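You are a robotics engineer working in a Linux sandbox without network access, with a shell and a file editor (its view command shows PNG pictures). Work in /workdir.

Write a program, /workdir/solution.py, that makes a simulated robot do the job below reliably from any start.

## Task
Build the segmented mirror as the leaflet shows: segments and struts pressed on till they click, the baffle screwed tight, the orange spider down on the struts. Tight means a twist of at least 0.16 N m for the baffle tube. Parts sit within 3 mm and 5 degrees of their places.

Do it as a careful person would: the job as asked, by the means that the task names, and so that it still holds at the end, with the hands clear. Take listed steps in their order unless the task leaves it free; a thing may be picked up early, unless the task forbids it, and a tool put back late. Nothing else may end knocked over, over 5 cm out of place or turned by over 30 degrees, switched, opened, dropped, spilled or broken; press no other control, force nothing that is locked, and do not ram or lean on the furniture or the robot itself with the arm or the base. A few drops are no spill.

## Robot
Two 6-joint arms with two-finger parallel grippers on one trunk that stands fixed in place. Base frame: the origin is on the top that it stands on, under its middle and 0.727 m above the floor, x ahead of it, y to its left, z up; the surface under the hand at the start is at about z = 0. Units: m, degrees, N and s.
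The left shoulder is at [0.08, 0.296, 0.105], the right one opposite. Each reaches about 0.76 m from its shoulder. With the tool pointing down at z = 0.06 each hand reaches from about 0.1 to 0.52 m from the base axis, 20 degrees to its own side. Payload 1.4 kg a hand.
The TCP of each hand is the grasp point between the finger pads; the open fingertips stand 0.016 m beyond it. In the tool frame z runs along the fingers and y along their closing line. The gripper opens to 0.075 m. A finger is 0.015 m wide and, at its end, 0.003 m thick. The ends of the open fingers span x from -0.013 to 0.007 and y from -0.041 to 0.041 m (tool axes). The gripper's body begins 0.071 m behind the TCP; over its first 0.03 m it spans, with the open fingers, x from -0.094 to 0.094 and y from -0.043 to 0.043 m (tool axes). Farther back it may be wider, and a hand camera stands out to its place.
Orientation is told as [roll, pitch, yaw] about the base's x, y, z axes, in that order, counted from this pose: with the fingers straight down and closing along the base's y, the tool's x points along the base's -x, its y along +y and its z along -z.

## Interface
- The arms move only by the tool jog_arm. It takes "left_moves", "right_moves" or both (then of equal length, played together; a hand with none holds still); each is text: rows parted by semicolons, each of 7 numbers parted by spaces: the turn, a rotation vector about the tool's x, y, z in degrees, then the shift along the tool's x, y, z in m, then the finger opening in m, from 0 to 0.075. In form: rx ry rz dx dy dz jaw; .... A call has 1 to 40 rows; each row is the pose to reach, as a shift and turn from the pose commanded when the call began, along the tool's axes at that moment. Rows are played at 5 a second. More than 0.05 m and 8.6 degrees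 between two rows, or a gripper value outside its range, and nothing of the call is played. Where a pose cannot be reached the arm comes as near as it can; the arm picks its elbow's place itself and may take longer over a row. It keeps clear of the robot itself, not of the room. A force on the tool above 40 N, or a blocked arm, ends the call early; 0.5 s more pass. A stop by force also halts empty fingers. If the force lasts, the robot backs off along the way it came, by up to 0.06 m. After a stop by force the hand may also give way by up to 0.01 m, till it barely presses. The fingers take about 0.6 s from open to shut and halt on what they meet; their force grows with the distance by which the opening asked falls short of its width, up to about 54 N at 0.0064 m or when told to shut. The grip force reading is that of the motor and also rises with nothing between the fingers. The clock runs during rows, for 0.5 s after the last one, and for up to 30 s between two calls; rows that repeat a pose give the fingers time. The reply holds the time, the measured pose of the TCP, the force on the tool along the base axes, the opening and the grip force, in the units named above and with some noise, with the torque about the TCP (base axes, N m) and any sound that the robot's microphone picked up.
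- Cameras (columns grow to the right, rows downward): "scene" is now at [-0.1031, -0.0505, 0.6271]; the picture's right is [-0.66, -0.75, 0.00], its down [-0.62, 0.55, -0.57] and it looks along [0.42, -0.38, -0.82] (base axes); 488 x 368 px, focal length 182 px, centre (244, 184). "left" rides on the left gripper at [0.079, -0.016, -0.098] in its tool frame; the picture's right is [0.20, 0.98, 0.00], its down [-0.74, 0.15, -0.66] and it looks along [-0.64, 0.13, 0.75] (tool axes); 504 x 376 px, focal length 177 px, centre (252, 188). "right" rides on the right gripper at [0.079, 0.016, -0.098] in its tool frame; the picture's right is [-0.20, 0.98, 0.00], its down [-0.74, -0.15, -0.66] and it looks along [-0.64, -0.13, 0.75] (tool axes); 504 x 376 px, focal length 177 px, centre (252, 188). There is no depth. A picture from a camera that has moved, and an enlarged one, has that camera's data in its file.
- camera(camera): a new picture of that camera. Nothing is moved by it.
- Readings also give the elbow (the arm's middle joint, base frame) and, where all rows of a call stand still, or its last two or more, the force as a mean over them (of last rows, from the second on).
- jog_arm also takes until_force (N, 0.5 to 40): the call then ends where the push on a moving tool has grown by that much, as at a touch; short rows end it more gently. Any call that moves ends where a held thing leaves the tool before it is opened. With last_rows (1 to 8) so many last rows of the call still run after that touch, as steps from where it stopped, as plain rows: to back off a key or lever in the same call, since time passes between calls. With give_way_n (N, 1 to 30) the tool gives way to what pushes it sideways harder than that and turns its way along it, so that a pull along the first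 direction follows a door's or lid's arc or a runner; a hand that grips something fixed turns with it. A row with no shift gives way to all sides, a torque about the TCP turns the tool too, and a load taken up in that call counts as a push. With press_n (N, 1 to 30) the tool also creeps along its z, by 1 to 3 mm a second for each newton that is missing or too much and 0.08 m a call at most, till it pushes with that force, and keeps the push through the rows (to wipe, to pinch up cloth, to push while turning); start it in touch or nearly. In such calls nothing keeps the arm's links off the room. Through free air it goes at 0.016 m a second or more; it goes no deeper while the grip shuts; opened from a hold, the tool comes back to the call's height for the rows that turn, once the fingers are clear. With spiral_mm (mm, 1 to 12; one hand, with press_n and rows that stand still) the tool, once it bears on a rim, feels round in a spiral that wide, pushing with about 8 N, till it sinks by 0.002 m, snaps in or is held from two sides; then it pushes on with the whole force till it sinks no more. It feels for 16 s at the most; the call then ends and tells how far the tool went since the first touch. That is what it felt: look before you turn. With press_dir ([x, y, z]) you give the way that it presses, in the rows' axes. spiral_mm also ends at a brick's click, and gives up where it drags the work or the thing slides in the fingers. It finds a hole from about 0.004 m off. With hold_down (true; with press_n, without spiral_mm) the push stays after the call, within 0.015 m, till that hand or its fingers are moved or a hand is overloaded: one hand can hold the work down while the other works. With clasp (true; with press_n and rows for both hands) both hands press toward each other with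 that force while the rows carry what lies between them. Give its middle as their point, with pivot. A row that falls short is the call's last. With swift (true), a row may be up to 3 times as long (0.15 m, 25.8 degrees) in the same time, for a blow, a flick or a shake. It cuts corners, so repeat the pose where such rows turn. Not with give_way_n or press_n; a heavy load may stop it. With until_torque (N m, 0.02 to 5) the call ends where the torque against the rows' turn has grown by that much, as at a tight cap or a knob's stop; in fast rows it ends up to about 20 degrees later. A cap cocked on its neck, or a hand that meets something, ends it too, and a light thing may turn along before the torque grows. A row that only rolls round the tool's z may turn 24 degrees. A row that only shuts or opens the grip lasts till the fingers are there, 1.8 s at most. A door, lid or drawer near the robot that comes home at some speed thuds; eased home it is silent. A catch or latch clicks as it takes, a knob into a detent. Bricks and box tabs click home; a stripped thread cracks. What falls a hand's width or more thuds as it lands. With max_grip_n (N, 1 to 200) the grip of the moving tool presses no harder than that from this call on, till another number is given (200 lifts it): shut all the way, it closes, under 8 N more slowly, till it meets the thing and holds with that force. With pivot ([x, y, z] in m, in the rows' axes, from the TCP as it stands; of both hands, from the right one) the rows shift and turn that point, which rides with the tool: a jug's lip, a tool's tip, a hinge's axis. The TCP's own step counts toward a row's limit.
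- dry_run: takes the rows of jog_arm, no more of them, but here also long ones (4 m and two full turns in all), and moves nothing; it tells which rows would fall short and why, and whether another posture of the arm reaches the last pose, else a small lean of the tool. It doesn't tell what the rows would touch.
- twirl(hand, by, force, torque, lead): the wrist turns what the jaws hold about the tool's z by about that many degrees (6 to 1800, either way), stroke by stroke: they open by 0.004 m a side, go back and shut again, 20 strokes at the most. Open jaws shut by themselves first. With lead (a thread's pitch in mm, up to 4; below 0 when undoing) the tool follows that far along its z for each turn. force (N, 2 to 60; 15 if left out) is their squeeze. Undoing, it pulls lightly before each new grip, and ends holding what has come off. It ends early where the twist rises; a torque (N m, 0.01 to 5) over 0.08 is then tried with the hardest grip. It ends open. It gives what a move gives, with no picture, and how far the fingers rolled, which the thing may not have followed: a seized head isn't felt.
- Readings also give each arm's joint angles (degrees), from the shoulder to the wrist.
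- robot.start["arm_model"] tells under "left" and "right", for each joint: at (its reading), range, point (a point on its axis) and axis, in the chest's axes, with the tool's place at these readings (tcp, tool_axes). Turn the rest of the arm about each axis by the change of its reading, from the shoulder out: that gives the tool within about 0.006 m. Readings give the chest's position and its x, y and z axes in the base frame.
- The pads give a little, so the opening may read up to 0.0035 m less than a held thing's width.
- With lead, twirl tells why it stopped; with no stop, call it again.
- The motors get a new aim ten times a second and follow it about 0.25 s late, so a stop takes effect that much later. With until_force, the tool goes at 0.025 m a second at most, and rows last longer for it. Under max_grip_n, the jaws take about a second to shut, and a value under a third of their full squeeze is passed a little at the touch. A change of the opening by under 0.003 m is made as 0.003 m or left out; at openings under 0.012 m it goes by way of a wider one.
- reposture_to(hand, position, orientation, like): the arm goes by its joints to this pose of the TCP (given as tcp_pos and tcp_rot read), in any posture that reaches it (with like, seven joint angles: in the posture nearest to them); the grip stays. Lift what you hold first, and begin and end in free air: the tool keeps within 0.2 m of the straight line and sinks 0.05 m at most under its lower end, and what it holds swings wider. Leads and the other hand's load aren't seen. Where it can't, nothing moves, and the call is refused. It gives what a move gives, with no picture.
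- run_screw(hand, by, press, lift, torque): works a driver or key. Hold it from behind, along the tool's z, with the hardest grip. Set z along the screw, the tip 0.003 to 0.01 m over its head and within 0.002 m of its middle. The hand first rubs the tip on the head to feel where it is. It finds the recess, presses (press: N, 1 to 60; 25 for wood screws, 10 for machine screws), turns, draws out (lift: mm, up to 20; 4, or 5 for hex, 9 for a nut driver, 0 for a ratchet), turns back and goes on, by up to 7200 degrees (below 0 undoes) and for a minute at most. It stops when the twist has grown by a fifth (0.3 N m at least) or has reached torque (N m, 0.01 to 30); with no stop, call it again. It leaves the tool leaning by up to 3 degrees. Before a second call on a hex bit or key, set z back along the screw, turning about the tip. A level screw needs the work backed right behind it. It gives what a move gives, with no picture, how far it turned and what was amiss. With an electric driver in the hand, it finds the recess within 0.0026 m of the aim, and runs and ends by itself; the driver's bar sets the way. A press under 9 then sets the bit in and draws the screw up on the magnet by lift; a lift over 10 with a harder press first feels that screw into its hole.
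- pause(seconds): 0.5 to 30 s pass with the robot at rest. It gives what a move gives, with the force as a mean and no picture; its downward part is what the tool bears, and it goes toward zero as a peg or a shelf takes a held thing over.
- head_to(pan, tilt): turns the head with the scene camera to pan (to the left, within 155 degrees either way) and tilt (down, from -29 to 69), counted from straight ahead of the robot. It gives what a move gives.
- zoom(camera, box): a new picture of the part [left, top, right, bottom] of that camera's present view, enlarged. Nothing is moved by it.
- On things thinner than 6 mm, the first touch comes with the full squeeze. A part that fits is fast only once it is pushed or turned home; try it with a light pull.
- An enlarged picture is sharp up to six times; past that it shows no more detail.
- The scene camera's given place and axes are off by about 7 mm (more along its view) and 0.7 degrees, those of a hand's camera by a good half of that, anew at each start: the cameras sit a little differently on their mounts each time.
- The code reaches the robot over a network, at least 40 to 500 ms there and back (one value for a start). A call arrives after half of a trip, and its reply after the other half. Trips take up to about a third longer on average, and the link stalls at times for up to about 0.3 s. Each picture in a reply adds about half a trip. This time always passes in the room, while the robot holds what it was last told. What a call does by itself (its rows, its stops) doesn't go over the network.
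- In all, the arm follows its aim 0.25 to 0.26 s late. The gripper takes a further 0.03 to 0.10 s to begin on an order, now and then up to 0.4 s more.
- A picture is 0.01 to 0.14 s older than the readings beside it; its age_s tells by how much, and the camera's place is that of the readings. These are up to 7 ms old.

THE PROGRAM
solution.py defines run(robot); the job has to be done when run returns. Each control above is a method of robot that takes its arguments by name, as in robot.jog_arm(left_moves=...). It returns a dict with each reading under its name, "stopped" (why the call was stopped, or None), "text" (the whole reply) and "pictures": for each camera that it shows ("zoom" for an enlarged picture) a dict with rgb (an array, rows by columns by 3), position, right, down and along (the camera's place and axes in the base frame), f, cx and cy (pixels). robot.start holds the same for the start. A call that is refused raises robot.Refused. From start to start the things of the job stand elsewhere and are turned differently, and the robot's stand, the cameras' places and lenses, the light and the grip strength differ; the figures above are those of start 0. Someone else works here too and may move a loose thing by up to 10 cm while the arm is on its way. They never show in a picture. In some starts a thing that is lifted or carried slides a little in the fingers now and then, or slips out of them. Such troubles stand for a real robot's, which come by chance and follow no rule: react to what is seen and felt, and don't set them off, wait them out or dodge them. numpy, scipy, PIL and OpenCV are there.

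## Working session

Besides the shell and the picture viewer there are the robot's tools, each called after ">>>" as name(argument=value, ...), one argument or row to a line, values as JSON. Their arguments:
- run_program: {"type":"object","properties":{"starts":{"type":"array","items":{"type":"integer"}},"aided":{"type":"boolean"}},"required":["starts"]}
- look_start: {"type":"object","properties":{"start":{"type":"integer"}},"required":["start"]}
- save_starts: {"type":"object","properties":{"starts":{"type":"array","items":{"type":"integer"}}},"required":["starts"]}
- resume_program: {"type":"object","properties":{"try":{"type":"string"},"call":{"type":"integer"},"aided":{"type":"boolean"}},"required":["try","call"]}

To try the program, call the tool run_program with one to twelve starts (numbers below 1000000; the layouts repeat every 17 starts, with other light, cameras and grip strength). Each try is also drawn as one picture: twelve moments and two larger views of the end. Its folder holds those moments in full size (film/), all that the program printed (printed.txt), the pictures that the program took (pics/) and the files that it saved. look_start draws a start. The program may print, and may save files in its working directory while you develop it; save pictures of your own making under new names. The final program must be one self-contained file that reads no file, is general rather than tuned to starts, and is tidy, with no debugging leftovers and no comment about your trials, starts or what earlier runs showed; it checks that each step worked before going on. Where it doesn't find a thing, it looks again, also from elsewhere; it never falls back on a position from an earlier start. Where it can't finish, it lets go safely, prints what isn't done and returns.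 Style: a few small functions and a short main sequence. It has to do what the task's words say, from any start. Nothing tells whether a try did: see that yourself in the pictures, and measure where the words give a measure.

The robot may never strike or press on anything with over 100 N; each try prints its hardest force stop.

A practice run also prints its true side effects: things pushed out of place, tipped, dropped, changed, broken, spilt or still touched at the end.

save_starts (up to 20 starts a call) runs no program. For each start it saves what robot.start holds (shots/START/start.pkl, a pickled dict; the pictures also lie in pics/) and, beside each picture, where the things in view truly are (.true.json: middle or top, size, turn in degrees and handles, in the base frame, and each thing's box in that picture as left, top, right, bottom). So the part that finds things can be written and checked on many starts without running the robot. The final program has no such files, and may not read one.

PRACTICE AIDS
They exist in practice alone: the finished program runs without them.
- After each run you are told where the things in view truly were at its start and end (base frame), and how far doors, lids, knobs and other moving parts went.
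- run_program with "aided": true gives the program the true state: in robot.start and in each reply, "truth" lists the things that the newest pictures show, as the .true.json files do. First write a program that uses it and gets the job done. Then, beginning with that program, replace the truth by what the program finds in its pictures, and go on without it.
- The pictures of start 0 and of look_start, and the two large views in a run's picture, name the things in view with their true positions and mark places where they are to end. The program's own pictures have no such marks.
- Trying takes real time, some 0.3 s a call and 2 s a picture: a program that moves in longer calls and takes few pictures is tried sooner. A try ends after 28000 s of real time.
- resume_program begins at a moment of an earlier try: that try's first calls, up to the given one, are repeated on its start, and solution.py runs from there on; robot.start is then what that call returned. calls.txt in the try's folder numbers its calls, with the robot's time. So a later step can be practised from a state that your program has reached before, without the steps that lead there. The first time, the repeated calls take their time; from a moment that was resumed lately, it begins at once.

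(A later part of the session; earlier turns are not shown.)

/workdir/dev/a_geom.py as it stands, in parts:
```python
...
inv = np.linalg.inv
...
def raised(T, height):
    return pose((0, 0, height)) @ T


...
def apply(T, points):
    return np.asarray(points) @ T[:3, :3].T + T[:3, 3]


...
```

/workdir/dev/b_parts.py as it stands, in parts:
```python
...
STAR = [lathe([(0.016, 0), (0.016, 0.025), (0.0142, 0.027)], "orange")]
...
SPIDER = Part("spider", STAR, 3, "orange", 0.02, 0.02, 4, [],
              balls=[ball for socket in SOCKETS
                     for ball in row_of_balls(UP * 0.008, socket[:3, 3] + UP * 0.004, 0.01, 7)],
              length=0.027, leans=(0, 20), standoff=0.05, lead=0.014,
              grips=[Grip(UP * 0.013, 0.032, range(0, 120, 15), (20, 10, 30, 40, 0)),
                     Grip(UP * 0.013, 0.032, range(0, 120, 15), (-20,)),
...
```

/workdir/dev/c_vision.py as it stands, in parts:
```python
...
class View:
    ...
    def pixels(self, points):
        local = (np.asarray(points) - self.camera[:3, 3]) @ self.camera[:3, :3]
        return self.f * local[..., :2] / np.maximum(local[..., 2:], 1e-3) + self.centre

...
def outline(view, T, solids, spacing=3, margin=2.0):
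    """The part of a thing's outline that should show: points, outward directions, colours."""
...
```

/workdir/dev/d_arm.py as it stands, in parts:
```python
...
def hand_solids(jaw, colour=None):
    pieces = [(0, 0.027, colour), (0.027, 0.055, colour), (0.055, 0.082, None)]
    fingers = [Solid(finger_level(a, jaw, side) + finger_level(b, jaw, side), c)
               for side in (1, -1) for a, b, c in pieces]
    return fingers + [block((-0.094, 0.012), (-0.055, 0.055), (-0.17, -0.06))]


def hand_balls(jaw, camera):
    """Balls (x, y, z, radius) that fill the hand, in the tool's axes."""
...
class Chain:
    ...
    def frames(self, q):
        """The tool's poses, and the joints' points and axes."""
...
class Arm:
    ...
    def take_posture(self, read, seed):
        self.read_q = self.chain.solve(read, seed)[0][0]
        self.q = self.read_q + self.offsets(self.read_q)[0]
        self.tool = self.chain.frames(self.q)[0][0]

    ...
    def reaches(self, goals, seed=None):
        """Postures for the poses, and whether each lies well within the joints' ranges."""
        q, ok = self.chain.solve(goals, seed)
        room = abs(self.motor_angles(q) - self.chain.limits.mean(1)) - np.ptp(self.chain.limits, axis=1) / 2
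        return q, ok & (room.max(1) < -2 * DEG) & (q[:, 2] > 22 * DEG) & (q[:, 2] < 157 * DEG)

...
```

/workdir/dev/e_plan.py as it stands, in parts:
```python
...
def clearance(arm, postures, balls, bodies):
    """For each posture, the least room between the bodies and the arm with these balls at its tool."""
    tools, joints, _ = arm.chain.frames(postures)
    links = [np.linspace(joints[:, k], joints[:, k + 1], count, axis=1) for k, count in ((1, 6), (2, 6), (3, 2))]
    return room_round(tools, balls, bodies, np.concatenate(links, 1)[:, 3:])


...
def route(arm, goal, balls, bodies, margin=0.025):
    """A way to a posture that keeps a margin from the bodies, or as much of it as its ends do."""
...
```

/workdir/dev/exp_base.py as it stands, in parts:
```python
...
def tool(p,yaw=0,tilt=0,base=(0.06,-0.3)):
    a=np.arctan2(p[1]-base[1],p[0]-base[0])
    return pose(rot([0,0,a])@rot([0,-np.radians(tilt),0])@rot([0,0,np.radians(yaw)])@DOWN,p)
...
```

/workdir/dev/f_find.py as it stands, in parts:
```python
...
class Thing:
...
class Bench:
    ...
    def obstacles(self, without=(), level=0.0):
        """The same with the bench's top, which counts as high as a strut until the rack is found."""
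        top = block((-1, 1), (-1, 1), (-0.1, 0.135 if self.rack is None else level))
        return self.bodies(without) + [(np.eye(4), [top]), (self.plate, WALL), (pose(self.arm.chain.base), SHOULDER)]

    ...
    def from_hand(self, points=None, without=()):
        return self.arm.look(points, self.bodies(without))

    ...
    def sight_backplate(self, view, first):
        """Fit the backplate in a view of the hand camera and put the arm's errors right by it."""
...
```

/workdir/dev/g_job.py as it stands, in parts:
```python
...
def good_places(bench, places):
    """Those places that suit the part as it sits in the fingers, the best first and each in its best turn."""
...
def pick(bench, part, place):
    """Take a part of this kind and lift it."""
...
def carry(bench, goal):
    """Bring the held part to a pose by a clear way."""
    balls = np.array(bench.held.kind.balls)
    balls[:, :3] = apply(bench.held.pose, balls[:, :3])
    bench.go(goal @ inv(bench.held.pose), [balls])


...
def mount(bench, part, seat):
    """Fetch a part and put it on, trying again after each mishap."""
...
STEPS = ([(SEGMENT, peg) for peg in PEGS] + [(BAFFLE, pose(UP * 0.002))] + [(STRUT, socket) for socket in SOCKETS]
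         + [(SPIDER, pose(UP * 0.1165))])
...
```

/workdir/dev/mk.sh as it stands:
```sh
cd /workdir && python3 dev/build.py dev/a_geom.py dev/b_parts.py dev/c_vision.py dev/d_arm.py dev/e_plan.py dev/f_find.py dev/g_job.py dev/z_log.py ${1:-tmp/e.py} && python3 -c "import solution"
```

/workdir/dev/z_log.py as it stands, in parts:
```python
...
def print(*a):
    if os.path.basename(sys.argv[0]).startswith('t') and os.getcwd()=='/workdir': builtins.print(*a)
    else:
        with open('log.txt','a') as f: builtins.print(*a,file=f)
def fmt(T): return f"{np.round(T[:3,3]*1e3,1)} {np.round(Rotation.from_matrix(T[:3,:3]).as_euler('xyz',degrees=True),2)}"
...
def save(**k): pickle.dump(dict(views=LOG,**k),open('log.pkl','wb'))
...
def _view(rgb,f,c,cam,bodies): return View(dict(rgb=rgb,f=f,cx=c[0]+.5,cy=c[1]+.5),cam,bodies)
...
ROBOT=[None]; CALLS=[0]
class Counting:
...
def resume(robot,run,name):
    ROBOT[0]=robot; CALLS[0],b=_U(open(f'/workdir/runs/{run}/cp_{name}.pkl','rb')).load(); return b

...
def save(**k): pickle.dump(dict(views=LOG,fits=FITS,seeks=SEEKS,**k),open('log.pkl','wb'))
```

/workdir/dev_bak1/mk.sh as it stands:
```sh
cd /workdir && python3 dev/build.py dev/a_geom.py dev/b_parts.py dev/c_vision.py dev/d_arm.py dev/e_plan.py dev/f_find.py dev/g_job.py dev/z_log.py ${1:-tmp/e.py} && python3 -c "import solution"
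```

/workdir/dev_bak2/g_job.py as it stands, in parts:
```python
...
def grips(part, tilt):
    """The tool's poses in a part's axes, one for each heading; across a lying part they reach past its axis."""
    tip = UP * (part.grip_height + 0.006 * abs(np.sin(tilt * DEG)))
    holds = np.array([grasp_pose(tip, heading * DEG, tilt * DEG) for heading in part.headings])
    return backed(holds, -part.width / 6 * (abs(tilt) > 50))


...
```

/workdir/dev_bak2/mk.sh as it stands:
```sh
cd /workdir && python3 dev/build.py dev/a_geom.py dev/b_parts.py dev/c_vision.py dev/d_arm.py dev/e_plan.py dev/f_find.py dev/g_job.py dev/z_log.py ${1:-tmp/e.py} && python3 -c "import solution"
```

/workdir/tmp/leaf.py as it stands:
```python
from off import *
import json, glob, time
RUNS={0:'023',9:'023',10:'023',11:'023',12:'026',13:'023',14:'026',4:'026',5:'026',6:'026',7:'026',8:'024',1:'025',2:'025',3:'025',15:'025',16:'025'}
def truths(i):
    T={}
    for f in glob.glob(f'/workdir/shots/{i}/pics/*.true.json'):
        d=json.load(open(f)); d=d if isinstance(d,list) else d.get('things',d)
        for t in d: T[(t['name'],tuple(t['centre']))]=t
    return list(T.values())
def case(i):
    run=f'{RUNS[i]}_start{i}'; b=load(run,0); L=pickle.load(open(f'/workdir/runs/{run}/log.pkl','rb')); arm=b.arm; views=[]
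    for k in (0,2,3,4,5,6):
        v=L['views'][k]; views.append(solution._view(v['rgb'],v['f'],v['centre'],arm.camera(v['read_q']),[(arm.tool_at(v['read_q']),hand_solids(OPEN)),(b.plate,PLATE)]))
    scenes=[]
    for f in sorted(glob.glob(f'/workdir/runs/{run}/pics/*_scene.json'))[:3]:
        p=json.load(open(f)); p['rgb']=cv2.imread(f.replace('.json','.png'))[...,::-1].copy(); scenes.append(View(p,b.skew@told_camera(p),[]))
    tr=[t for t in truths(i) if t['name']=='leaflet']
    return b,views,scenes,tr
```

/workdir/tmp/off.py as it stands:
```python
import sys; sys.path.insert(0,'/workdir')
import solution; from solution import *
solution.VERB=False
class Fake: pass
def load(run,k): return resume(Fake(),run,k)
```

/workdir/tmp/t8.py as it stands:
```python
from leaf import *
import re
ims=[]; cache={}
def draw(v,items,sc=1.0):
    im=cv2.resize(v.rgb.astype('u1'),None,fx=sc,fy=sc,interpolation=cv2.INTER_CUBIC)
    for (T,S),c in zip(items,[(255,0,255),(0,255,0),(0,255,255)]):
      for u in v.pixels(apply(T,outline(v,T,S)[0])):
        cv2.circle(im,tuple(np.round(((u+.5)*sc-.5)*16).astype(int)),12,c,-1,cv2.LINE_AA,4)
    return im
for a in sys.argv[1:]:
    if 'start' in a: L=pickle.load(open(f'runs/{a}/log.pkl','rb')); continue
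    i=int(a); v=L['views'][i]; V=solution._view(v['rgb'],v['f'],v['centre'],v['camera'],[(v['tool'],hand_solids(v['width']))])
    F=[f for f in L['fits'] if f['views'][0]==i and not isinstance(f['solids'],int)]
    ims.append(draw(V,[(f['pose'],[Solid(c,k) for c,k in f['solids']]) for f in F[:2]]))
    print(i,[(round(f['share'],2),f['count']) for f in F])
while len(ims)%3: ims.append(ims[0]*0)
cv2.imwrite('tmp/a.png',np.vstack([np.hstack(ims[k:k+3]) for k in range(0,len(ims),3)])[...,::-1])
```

View /workdir/runs/027_start33/film.png

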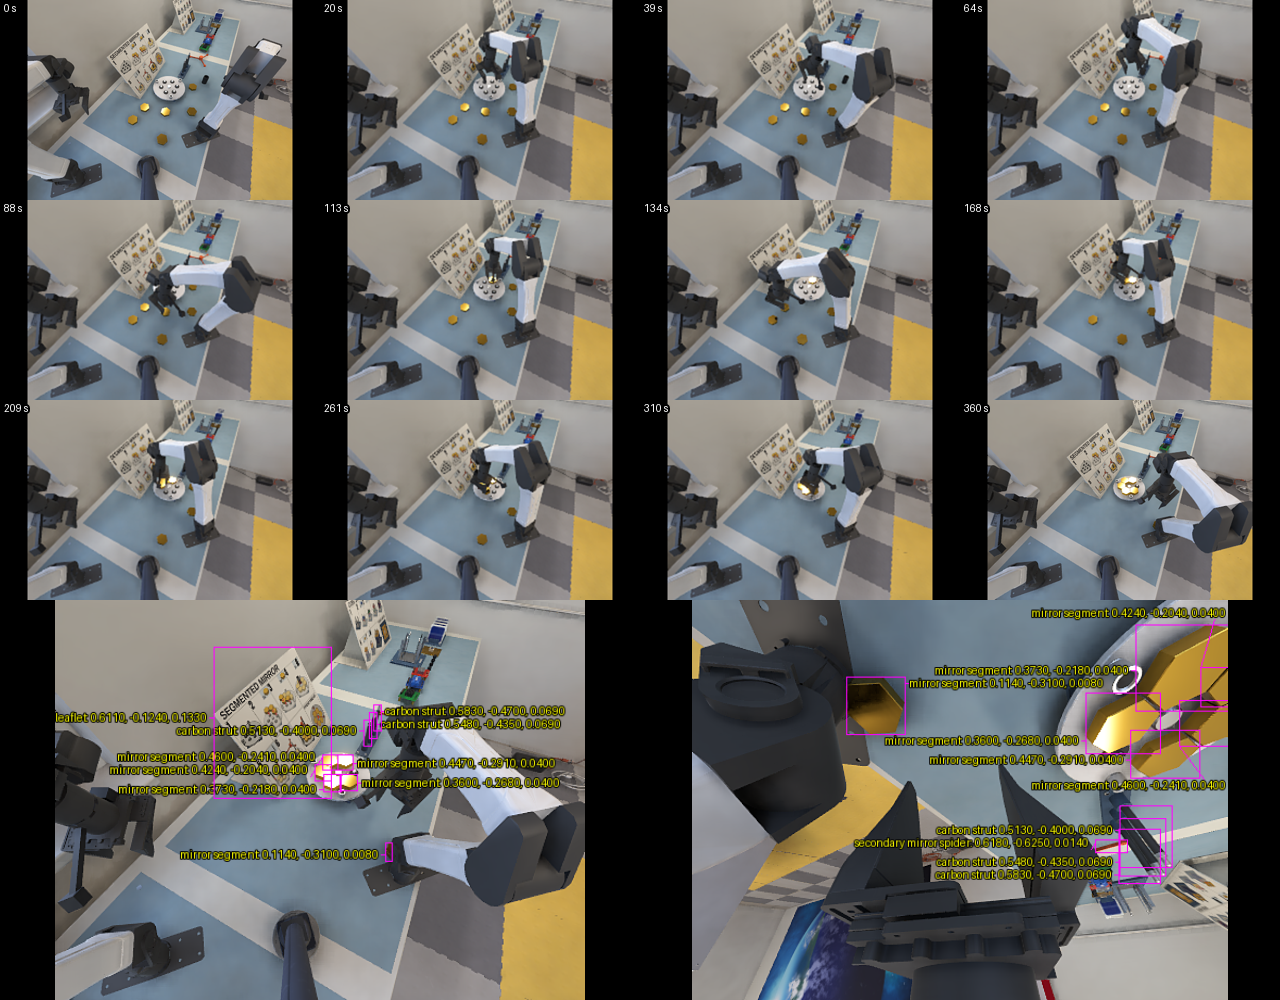

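```bash
cd /workdir && python3 tmp/t8.py 027_start5 78 79 80; cat tmp/e_dry.py tmp/t_dry.py tmp/t_near.py; ls runs/022_start2 runs/022_start9; head -c 1500 runs/022_start2/log.txt; grep -h age_s runs/027_start5/pics/469_left.json runs/027_start5/pics/473_left.json | cut -c1-600
```

```text
78 [(0.83, 261), (0.83, 261), (0.84, 267), (0.82, 257)]
79 [(0.09, 22), (0.12, 30), (0.1, 26), (0.09, 21)]
80 [(0.08, 20), (0.08, 20), (0.1, 24), (0.14, 31)]
def run(robot):
    global VERB; VERB=False
    robot=ROBOT[0]=Counting(robot); b=Bench(robot); out=[]
    rng=np.random.default_rng(0)
    for arm in b.arms: draw_in(arm)
    arm=b.arms[1]
    while len(out)<700:
        far=len(out)>=550
        way=rng.uniform(-130,150)*DEG if far else rng.uniform(-60,60)*DEG
        r=rng.uniform(.15,.45) if far else rng.uniform(.09,.27)
        G=grasp_pose(arm.chain.base+polar(r,way,rng.uniform(.005,.15)),way+rng.uniform(-110,110)*DEG,rng.choice([-30,0,10,20,30,45])*DEG)
        q,ok=arm.reaches(G)
        if not ok[0]: continue
        up=arm.q.copy(); up[0]=q[0,0]; up[5]=q[0,5]
        T=arm.chain.frames(np.vstack([np.linspace(arm.q,up,8)[1:],np.linspace(up,q[0],7)[1:]]))[0]
        rows=[np.r_[turn_of(t)/DEG,t[:3,3],0.064] for t in inv(arm.aim)@T]
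        try: txt=robot.dry_run(right_moves=";".join(" ".join(f"{v:.5f}" for v in row) for row in rows))['text']
        except robot.Refused as e: txt='REFUSED '+str(e)
        out.append((q[0],txt))
    pickle.dump(out,open('dry.pkl','wb'))
import pickle,re,collections,sys
sys.path.insert(0,'.')
from solution import *
import solution; solution.VERB=False
D=pickle.load(open('runs/020_start2/dry.pkl','rb'))
class R: pass
r=R(); r.start=pickle.load(open('shots/2/start.pkl','rb')); arm=Arm(r,'right')
q=np.array([d[0] for d in D]); body=np.array(['body' in d[1] for d in D]); ok=np.array(['every row' in d[1] for d in D])
T,J,_=arm.chain.frames(q)
B=hand_balls(.064,arm.mount[:3,3]); C=B[:,:3]@T[:,:3,:3].swapaxes(1,2)+T[:,None,:3,3]
def room(pts): # pts (n,k,3)
    d=norm(C[:,:,None]-pts[:,None],axis=3)-B[:,3][None,:,None]
    return d.min((1,2)), d.min(2).argmin(1), d.min(1).argmin(1)
col=np.linspace(J[:,0]*(1,1,0),J[:,0]*(1,1,0)+(0,0,.105),5,axis=1); up=np.linspace(J[:,1],J[:,2],12,axis=1)
a,ia,ka=room(col); u,iu,ku=room(up)
m=np.minimum(a,u)
o=np.argsort(m)
for i in o:
    if (body[i] and m[i]>.045) or (ok[i] and m[i]<.062): print('BODY' if body[i] else 'ok  ',i,round(a[i]*1e3),ia[i],ka[i],'|',round(u[i]*1e3),iu[i],ku[i],np.degrees(q[i]).round(),re.findall(r'short by ([\d.]+)',D[i][1]))
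print(body.sum(),ok.sum())
print('-----')
for rad,top in ((.06,.16),(.065,.165),(.07,.17),(.075,.17)):
    foot=[lathe([(0.055,0),(rad,0.08),(rad,top-.03),(0.04,top)])]
    c=clearance(arm,q,B,[(pose(arm.chain.base),foot)])
    pred=(c>0)&(q[:,2]<155*DEG); near=np.arange(len(q))<550
    print(rad,top,'missed',[(i,round(c[i]*1e3),round(u[i]*1e3),ku[i]) for i in np.where(pred&body&near)[0]],'lost',(~pred&ok).sum(),'of',ok.sum())
from off import *
import time
for t in (-30,10,55): print(hold_tilt(inv(grips(STRUT,t)[3])))
for run in ('021_start9','021_start10','021_start11','021_start12','021_start13'):
    b=load(run,5); arm=b.arm; b.stands=[T[:3,3] for T in b.vacated]+[t.pose[:3,3] for t in b.loose]; b.tried=[]
    for t in b.loose: t.views=()
    t0=time.time(); th,h=choose(b,SEGMENT,b.plate@PEGS[5]); t1=time.time()
    b.loose.remove(th); b.held=Thing(SEGMENT,inv(h)); arm.tool=th.pose@h
    P=free_spot(b); print(run,'spot',fmt(P),'r',apart(P,pose(arm.chain.base)),t1-t0,time.time()-t1)
runs/022_start2:
calls.txt
cp_0.pkl
cp_1.pkl
cp_2.pkl
cp_3.pkl
cp_4.pkl
cp_seek1.pkl
cp_seek2.pkl
cp_seek3.pkl
cp_seek4.pkl
cp_seek5.pkl
cp_seek6.pkl
cp_seek7.pkl
cp_seek8.pkl
cp_seek9.pkl
film
film.png
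log.pkl
log.txt
pics
printed.txt
solution.py

runs/022_start9:
calls.txt
cp_0.pkl
cp_1.pkl
cp_2.pkl
cp_3.pkl
cp_4.pkl
cp_seek1.pkl
cp_seek2.pkl
cp_seek3.pkl
cp_seek4.pkl
cp_seek5.pkl
film
film.png
log.pkl
log.txt
pics
printed.txt
solution.py
    backplate 0.98 [ 410.6 -257.2   24.6] [-0.18 -0.1  44.8 ] 0.97 374 0.99
    fingers [-0.9 -1.   3.2] [ 0.  0. -0.] 0.7556600329690378 0.797752808988764
    plate [ 411.6 -252.5   29.6] [-0.61 -0.91 47.62] 0.97 0.95 358
    plate [ 408.3 -251.9   29.5] [ 0.15 -0.11 47.64] 0.98 0.95 345
    plate [ 405.5 -254.9   28.8] [-0.28 -0.03 45.13] 0.98 0.96 354
    plate [ 403.5 -253.4   27.8] [-0.03 -0.22 44.92] 0.99 0.99 306
    plate [ 404.7 -252.3   28.4] [ 0.22  0.   45.13] 1.0 0.98 301
    leaflet [253.3 -51.8 -29. ] [  0.   0. -90.] 0.4323829587951089 103.77191011082614 [27, 28, 34, 38, 40, 45]
    strut rack 0.41 [ 328.8 -364.8   -0. ] [  0.09  -0.02 113.99] 0.14 34 0.19
    strut rack 0.27 [ 504.1 -171.1    0. ] [  0.16  -0.12 139.37] 0.29 79 0.18
    mirror segment 0.97 [ 313.4 -391.4    0.1] [-0.34 -0.16 40.64] 0.98 61 0.99
    mirror segment 0.97 [162.4  65.6   0.4] [ 0.04 -0.34 -4.71] 0.91 115 0.97
    mirror segment 0.96 [  64.4 -119.    -0. ] [ 0.08 -0.61 34.83] 0.84 103 0.98
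    mirror segment 0.95 [ 156.5 -182.7    0.2] [-0.18 -0.26 52.91] 0.98 117 0.99
    mirror segment 0.93 [257.2 -45.8   0.1] [ 0.06 -0.11 -1.38] 0.88 100 0.97
    mirror segment 0.85 [ 314.4 -133.4    0.1] [-0.02 -0.36 -6.87] 0.91 96 0.89
    baffle tube 0.36 [ 359.2 -137.4   -0. ] [ 0.01 -0.01  0.24] 0.04 3 0.05
    baffle tube 0.34 [ 305.4 -297.9   -0. ] [-0.    0.    0.46] 0.05 5 0.19
    spider 0.2 [ 371.1 -466.8   -0. ] [-0.    0.01 -1.77] 0.01 1 0.0
    strut rack 0.68 [ 542.2 -432.9    0.9grep: runs/027_start5/pics/469_left.json: No such file or directory
grep: runs/027_start5/pics/473_left.json: No such file or directory
```

View /workdir/tmp/a.png

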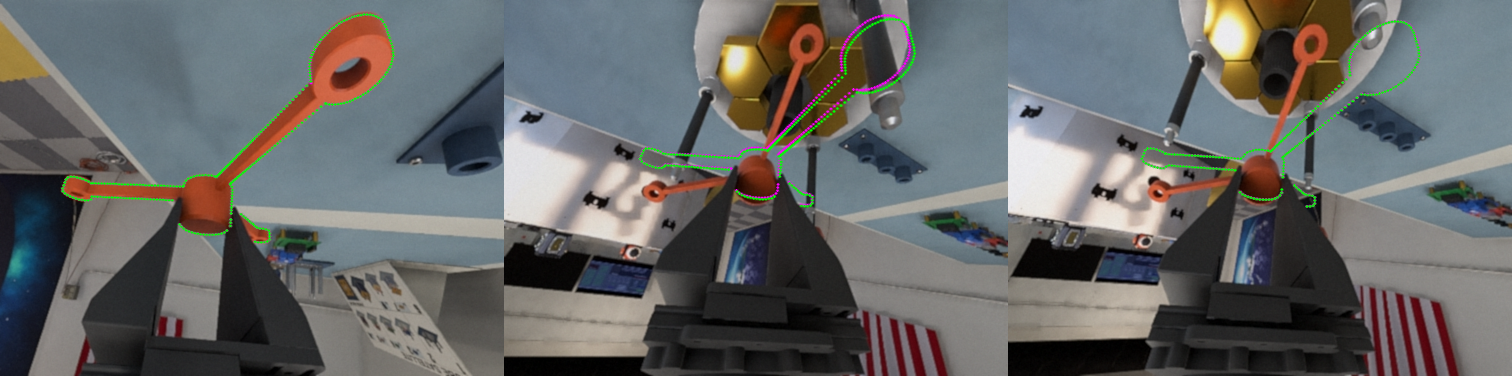

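```bash
cd /workdir && cat > tmp/t9.py <<'E'
from leaf import *
run='027_start5'; b=load(run,10); L=pickle.load(open(f'runs/{run}/log.pkl','rb')); arm=b.arm
v=L['views'][78]; f=max([f for f in L['fits'] if f['views']==[78]][:2],key=lambda f:f['count'])
A=np.vstack([s.corners for s in STAR]); B=np.vstack([c for c,_ in f['solids']])
R=Rotation.align_vectors(B-B.mean(0),A-A.mean(0))[0].as_matrix(); T=np.eye(4); T[:3,:3]=R; T[:3,3]=B.mean(0)-R@A.mean(0)
held=Thing(SPIDER,inv(v['tool'])@f['pose']@T); b.held=held; b.loose=[]; b.grip=SPIDER.grips[0]; arm.jaw=0
arm.take_posture(arm.chain.frames(v['read_q'])[0][0],v['read_q'])
place=good_places(b,[b.plate@STEPS[10][1]])[0]
balls=np.array(SPIDER.balls); balls[:,:3]=apply(held.pose,balls[:,:3])
goal=raised(place,0.039)@inv(held.pose); q,ok=arm.reaches(goal); AB=np.vstack([hand_balls(0,arm.mount[:3,3]),balls])
way=route(arm,q[0],AB,b.obstacles()); print(np.round(np.degrees([arm.q,*way])))
line=np.vstack([np.linspace(a,c,16) for a,c in zip([arm.q,*way],way)])
for qq,c,Tt in zip(line,clearance(arm,line,AB,b.obstacles()),arm.chain.frames(line)[0]): print(round(c*1e3),fmt(Tt@held.pose))
ims=[]
for i in (79,80):
    v=L['views'][i]; V=solution._view(v['rgb'],v['f'],v['centre'],v['camera'],[(v['tool'],hand_solids(v['width']))])
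    im=cv2.resize(v['rgb'],None,fx=1.5,fy=1.5)
    for u in V.pixels(apply(b.plate,outline(V,b.plate,b.built)[0])): cv2.circle(im,tuple(np.round(((u+.5)*1.5-.5)*16).astype(int)),12,(0,255,0),-1,cv2.LINE_AA,4)
    ims.append(im)
cv2.imwrite('tmp/a.png',np.hstack(ims)[...,::-1])
E
python3 tmp/t9.py; ls runs/027_start5/pics | tail -12;  cat runs/027_start5/pics/$(ls runs/027_start5/pics | grep json | tail -3 | head -1)
```

```text
[[ -5.  66.  18.  69.  99.  17.]
 [-10.  30.  42.  67.  90. -12.]
 [-15.  -9.  94.  73.  70. -41.]]
18 [632.9 362.5  37.3] [ 1.08  0.93 69.  ]
20 [630.2 365.5  51.3] [ 0.72  0.38 67.38]
36 [627.2 368.4  65.2] [ 0.37 -0.21 65.76]
50 [623.7 371.2  78.8] [ 0.04 -0.86 64.14]
50 [619.9 374.   92.3] [-0.27 -1.56 62.54]
50 [615.7 376.7 105.7] [-0.55 -2.3  60.94]
45 [611.1 379.3 118.8] [-0.81 -3.09 59.35]
37 [606.1 381.9 131.6] [-1.04 -3.93 57.76]
29 [600.8 384.3 144.3] [-1.23 -4.81 56.19]
50 [595.1 386.6 156.7] [-1.39 -5.73 54.62]
50 [589.1 388.8 168.8] [-1.51 -6.7  53.06]
50 [582.9 390.9 180.7] [-1.59 -7.7  51.5 ]
50 [576.3 392.9 192.3] [-1.63 -8.74 49.95]
50 [569.4 394.7 203.7] [-1.63 -9.82 48.4 ]
50 [562.3 396.4 214.7] [ -1.58 -10.93  46.85]
50 [554.9 398.  225.4] [ -1.48 -12.07  45.31]
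50 [554.9 398.  225.4] [ -1.48 -12.07  45.31]
50 [541.7 395.8 225.5] [ -0.66 -11.2   43.14]
48 [528.2 393.4 225.3] [  0.05 -10.31  41.01]
45 [514.5 390.7 224.7] [ 0.65 -9.41 38.9 ]
44 [500.5 387.8 223.7] [ 1.14 -8.5  36.82]
46 [486.4 384.6 222.3] [ 1.52 -7.59 34.77]
48 [472.1 381.2 220.4] [ 1.8  -6.69 32.75]
50 [457.7 377.6 218.2] [ 1.97 -5.8  30.74]
50 [443.2 373.7 215.5] [ 2.05 -4.94 28.76]
50 [428.6 369.5 212.3] [ 2.02 -4.1  26.8 ]
49 [414.  365.1 208.8] [ 1.9  -3.3  24.86]
45 [399.4 360.5 204.8] [ 1.69 -2.54 22.94]
38 [384.8 355.6 200.4] [ 1.39 -1.82 21.04]
30 [370.3 350.6 195.5] [ 1.01 -1.16 19.15]
26 [355.9 345.3 190.2] [ 0.54 -0.55 17.29]
21 [341.6 339.8 184.5] [-0.   -0.   15.45]
500_zoom.json
500_zoom.png
504_left.json
504_left.png
516_zoom.json
516_zoom.png
518_left.json
518_left.png
522_left.json
522_left.png
527_zoom.json
527_zoom.png
{"position": [0.2125, 0.3785, 0.2511], "right": [0.2894, 0.9471, -0.1388], "down": [0.3899, 0.0157, 0.9207], "along": [0.8742, -0.3206, -0.3647], "f": 177.0, "cx": 252.0, "cy": 188.0, "age_s": 0.048}
```

View /workdir/tmp/a.png

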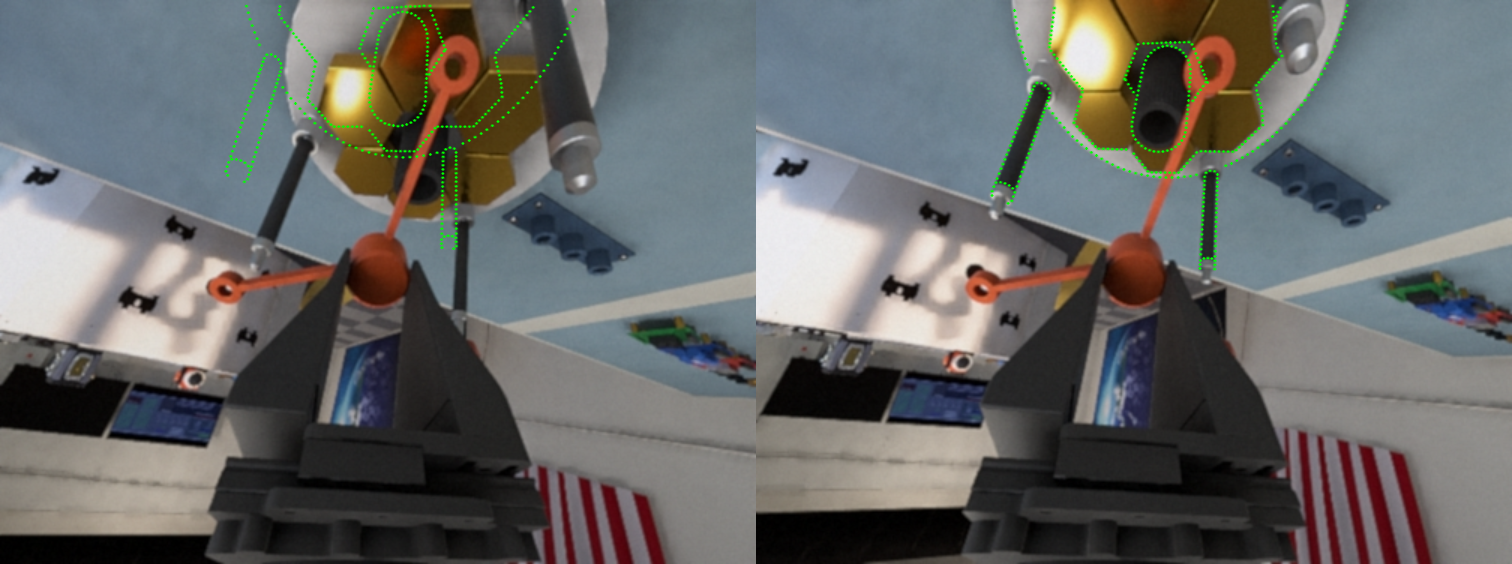

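```bash
cd /workdir && cat > tmp/e_x.py <<'E'
def run(robot):
    global VERB, carry, route; VERB=True
    robot=ROBOT[0]=Counting(robot); b=resume(robot,'027_start5',10)
    _route=route
    def route(arm,goal,*a,**k):
        w=_route(arm,goal,*a,**k); print('route',np.round(np.degrees([arm.q,*w]))); return w
    try:
        pick(b,SPIDER,b.plate@STEPS[10][1])
        place=good_places(b,[b.plate@STEPS[10][1]])[0]
        carry(b,raised(place,0.039)); print(b.arm.reply['text'])
        for k in range(3):
            v=b.from_hand(); print(fmt(v.camera)); sight_backplate(b,v,b.arm.tool@b.held.pose,SPIDER)
    finally: save()
E
sh dev/mk.sh tmp/e_x.py
```

```text
(no output)
```

>>> resume_program(
  try="027_start5",
  call=450,
  aided=true,
)

```text
start 5: the program ran to its end; ended at 688 s after 15 calls; force stops 0; side effects: sm spider is still touched; picture: runs/028_start5/film.png
truly, at the start (base frame, m): secondary mirror spider middle [0.596, 0.358, 0.014], turned 98.0 degrees; mirror segment middle [0.103, 0.162, 0.008], turned -139.0 degrees; mirror segment middle [0.425, 0.162, 0.008], turned -42.0 degrees; mirror segment middle [0.298, -0.048, 0.008], turned 104.0 degrees; mirror segment middle [0.23, 0.198, 0.008], turned 28.0 degrees; mirror segment middle [0.34, 0.103, 0.008], turned -43.0 degrees; mirror segment middle [0.258, 0.045, 0.008], turned 154.0 degrees; baffle tube middle [0.392, 0.516, 0.028], turned -89.0 degrees; carbon strut middle [0.47, 0.442, 0.069], turned 45.0 degrees; carbon strut middle [0.506, 0.477, 0.069], turned 45.0 degrees; carbon strut middle [0.541, 0.513, 0.069], turned 45.0 degrees; leaflet middle [0.224, 0.578, 0.133], turned 48.0 degrees
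truly, at the end (base frame, m): secondary mirror spider middle [0.311, 0.361, 0.193], turned 45.0 degrees; mirror segment middle [0.375, 0.326, 0.04], turned -15.0 degrees; mirror segment middle [0.275, 0.353, 0.04], turned -15.0 degrees; mirror segment middle [0.312, 0.39, 0.04], turned 165.0 degrees; mirror segment middle [0.339, 0.289, 0.04], turned 45.0 degrees; mirror segment middle [0.288, 0.303, 0.04], turned -75.0 degrees; mirror segment middle [0.362, 0.376, 0.04], turned -135.0 degrees; baffle tube middle [0.325, 0.339, 0.056], turned -153.0 degrees; carbon strut middle [0.262, 0.403, 0.094], turned 45.0 degrees; carbon strut middle [0.302, 0.252, 0.094], turned 1.0 degrees; carbon strut middle [0.412, 0.363, 0.094], turned 31.0 degrees; leaflet middle [0.224, 0.578, 0.133], turned 48.0 degrees
```

```bash
cd /workdir && cut -c1-220 runs/028_start5/log.txt | head -70; ls runs/028_start5/pics
```

```text
  choose spider [638.  365.2   0.2] [-0.68 -0.21 68.61] tilt 30 score 1.18
route [[ -7.  -6.  99.  57.  94.   8.]
 [ -6.   8.  73.  59.  90.  13.]
 [ -4.  49.  50.  52. 100.  17.]]
   . 671.0 tool [605.2 353.8  71.5] [ -0.73 -30.35  24.33] F [-7.3  0.1 -1.6] w 0.0458 0.0 []
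    locate [-4.5 -0.7  3.5] [ 0.68  0.21 -0.07] 0.85 216 0.99
   . 673.2 tool [616.2 354.7  53.5] [ -0.24 -29.75  24.12] F [-7.7 -0.7 -0.6] w 0.0458 0.1 []
   . 674.3 tool [621.2 353.3  54.1] [ -0.13 -30.24  23.93] F [-8.4  0.3 -1. ] w 0.0458 0.1 []
   . 675.4 tool [619.4 353.2  53. ] [ -0.11 -30.25  23.62] F [-9.4 -0.6 -1.8] w 0.0458 0.1 []
    locate [0.4 0.2 0.7] [-0.    0.    0.08] 0.87 204 0.99
   . 677.6 tool [629.9 360.   33.9] [ -0.02 -30.15  24.32] F [1.2 0.3 0.3] w 0.0458 0.1 []
   . 678.6 tool [629.8 358.2  32.2] [ -0.01 -30.15  24.02] F [ 0.2 -0.8  1.2] w 0.0458 0.0 []
   . 680.0 tool [630.3 358.3  32.3] [  0.   -30.06  23.81] F [4.8 0.1 2.7] w 0.0304 50.9 []
   . 681.9 tool [624.9 359.3  64.4] [  0.66 -28.34  23.89] F [8.5 0.2 0.2] w 0.0304 51.1 []
    held 1 [-0.5  0.2 -0.4] [ 0.19 -0.11 -0.03] 0.85 226 [192, 193, 172, 152] 
route [[ -4.  64.  23.  67. 100.  17.]
 [-10.  30.  42.  67.  90. -12.]
 [-15.  -9.  94.  73.  70. -41.]]
   . 687.0 tool [348.6 354.5 210.8] [  6.56 -32.05 -32.74] F [ 2.6  2.  -2.8] w 0.0304 50.7 []
clock: 687.0
left_tcp_pos: [0.3341, 0.3505, 0.2033]
left_tcp_rot: [2.5, -29.3, -29.0]
left_contact_force: [2.6, 2.0, -2.8]
left_ft_torque: [0.05, 0.0, -0.1]
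left_gripper_width: 0.0304
left_finger_force: 50.7
left_joint angles: [-15.6, -10.7, 0.0, 97.6, 69.6, 71.7, -40.2]
left_elbow: [0.032, 0.292, 0.364]
right_tcp_pos: [0.2267, -0.2989, 0.1782]
right_tcp_rot: [-0.1, -15.0, 0.2]
right_contact_force: [-0.8, 0.7, -0.6]
right_ft_torque: [0.02, 0.0, -0.01]
right_gripper_width: 0.0749
right_finger_force: 0.0
right_joint angles: [0.6, -25.4, 0.0, 111.1, 79.2, 90.2, 0.3]
right_elbow: [-0.0331, -0.301, 0.344]
left joints allow a turn about the tool's z of: [80.0, -170.0]
chest position: [-0.0, -0.0, 0.1049]
chest axes: [[1.0, 0.0, 0.0], [0.0, 1.0, 0.0], [0.0, 0.0, 1.0]]
head pan, tilt: [19.8, 51.3]
[235.4 391.9 246.4] [107.99   1.41  70.58]
      plate [ 6.   0.1 -0.4] [ 0.03 -0.1  -0.15] 0.16 53
[229.6 386.9 246.3] [108.91   3.77  70.71]
      plate [-0.8  0.3 -0.1] [0.11 0.04 0.35] 0.13 45
[228.6 385.7 246.2] [108.98   4.3   70.77]
      plate [-3.6 -1.   2.6] [-0.26  0.24 -0.26] 0.81 288
502_zoom.json
502_zoom.png
506_left.json
506_left.png
511_left.json
511_left.png
514_left.json
514_left.png
515_left.json
515_left.png
516_left.json
516_left.png
```

View /workdir/runs/027_start5/film.png

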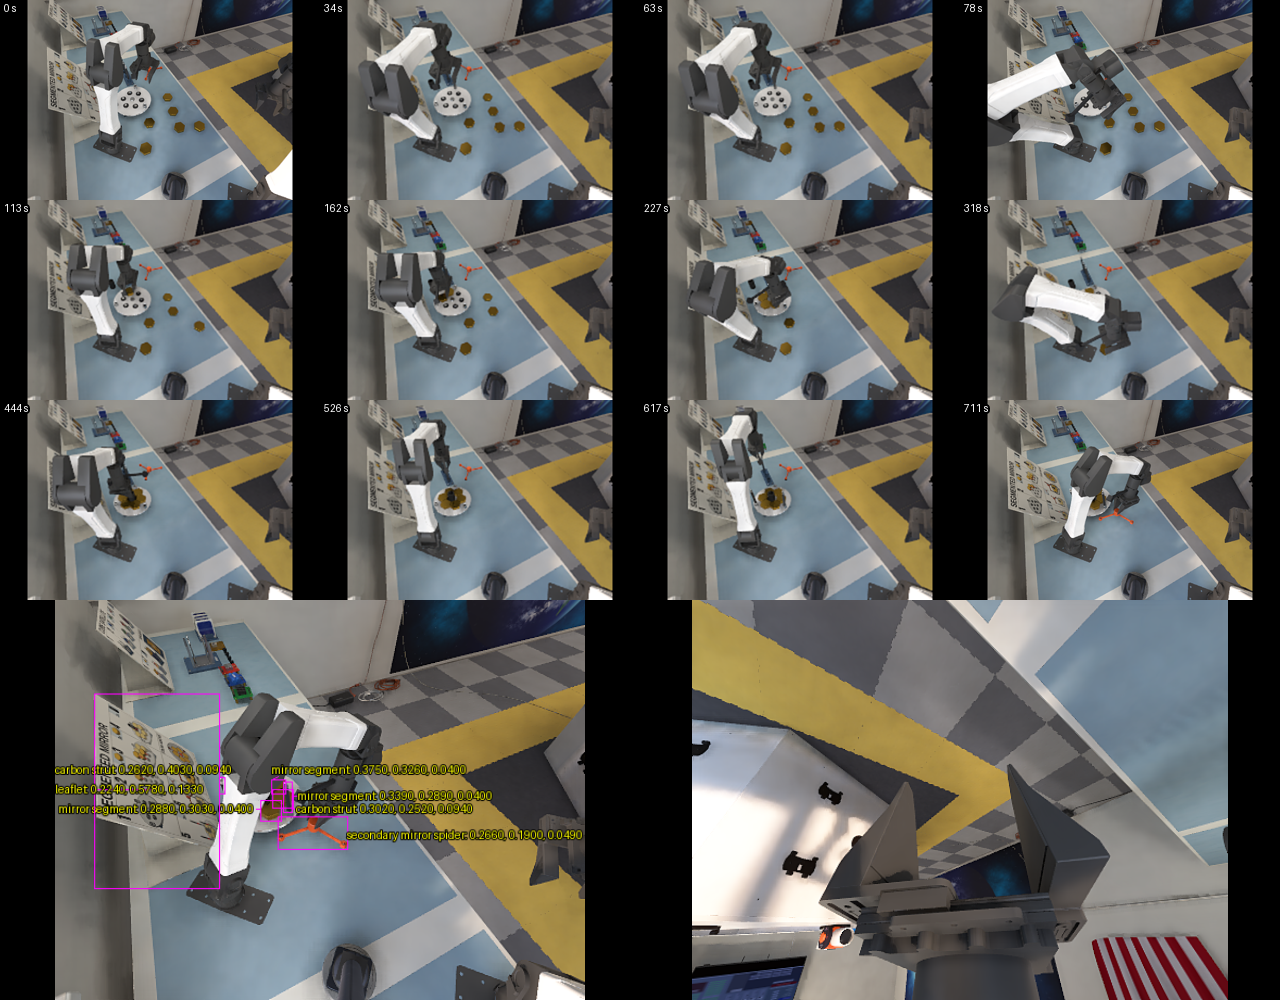

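```bash
cd /workdir && wc -l dev/*.py && cat dev/mk.sh && cat tmp/e.py && cat tmp/e_x.py
```

```text
  138 dev/a_geom.py
  125 dev/b_parts.py
   73 dev/ba.py
    5 dev/build.py
  204 dev/c_vision.py
   26 dev/cal0.py
  249 dev/d_arm.py
   17 dev/dbg.py
   64 dev/e_plan.py
   10 dev/emu.py
   46 dev/exp_base.py
  299 dev/f_find.py
   69 dev/fingerba.py
  421 dev/g_job.py
   40 dev/geo.py
   19 dev/h_run.py
   33 dev/kin.py
    8 dev/tr.py
   30 dev/vis0.py
   78 dev/z_log.py
 1954 total
cd /workdir && python3 dev/build.py dev/a_geom.py dev/b_parts.py dev/c_vision.py dev/d_arm.py dev/e_plan.py dev/f_find.py dev/g_job.py dev/z_log.py ${1:-tmp/e.py} && python3 -c "import solution"
RESUME=None
LAST=11
def run(robot):
    global VERB; VERB=False
    robot=ROBOT[0]=Counting(robot); b=None
    try:
        if RESUME: b=resume(robot,*RESUME); first=RESUME[1]
        else:
            b=Bench(robot); first=0
            b.find_backplate(); b.calibrate(); print('errors',np.round(b.arm.error[:12]/DEG,2),np.round(b.arm.error[12:]*1e3,1))
            b.survey({FULL_RACK:1,SEGMENT:6,BAFFLE:1,SPIDER:1}); truth_check(b)
        for k in range(first,LAST):
            checkpoint(b,k); mount(b,*STEPS[k])
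        checkpoint(b,LAST); stand_clear(b); print('parked',fmt(b.arm.tool))
    except Trouble as t: print('FAILED',t)
    finally:
        save(error=b.arm and b.arm.error,mount=b.arm and b.arm.mount,plate=b.plate)
def run(robot):
    global VERB, carry, route; VERB=True
    robot=ROBOT[0]=Counting(robot); b=resume(robot,'027_start5',10)
    _route=route
    def route(arm,goal,*a,**k):
        w=_route(arm,goal,*a,**k); print('route',np.round(np.degrees([arm.q,*w]))); return w
    try:
        pick(b,SPIDER,b.plate@STEPS[10][1])
        place=good_places(b,[b.plate@STEPS[10][1]])[0]
        carry(b,raised(place,0.039)); print(b.arm.reply['text'])
        for k in range(3):
            v=b.from_hand(); print(fmt(v.camera)); sight_backplate(b,v,b.arm.tool@b.held.pose,SPIDER)
    finally: save()
```

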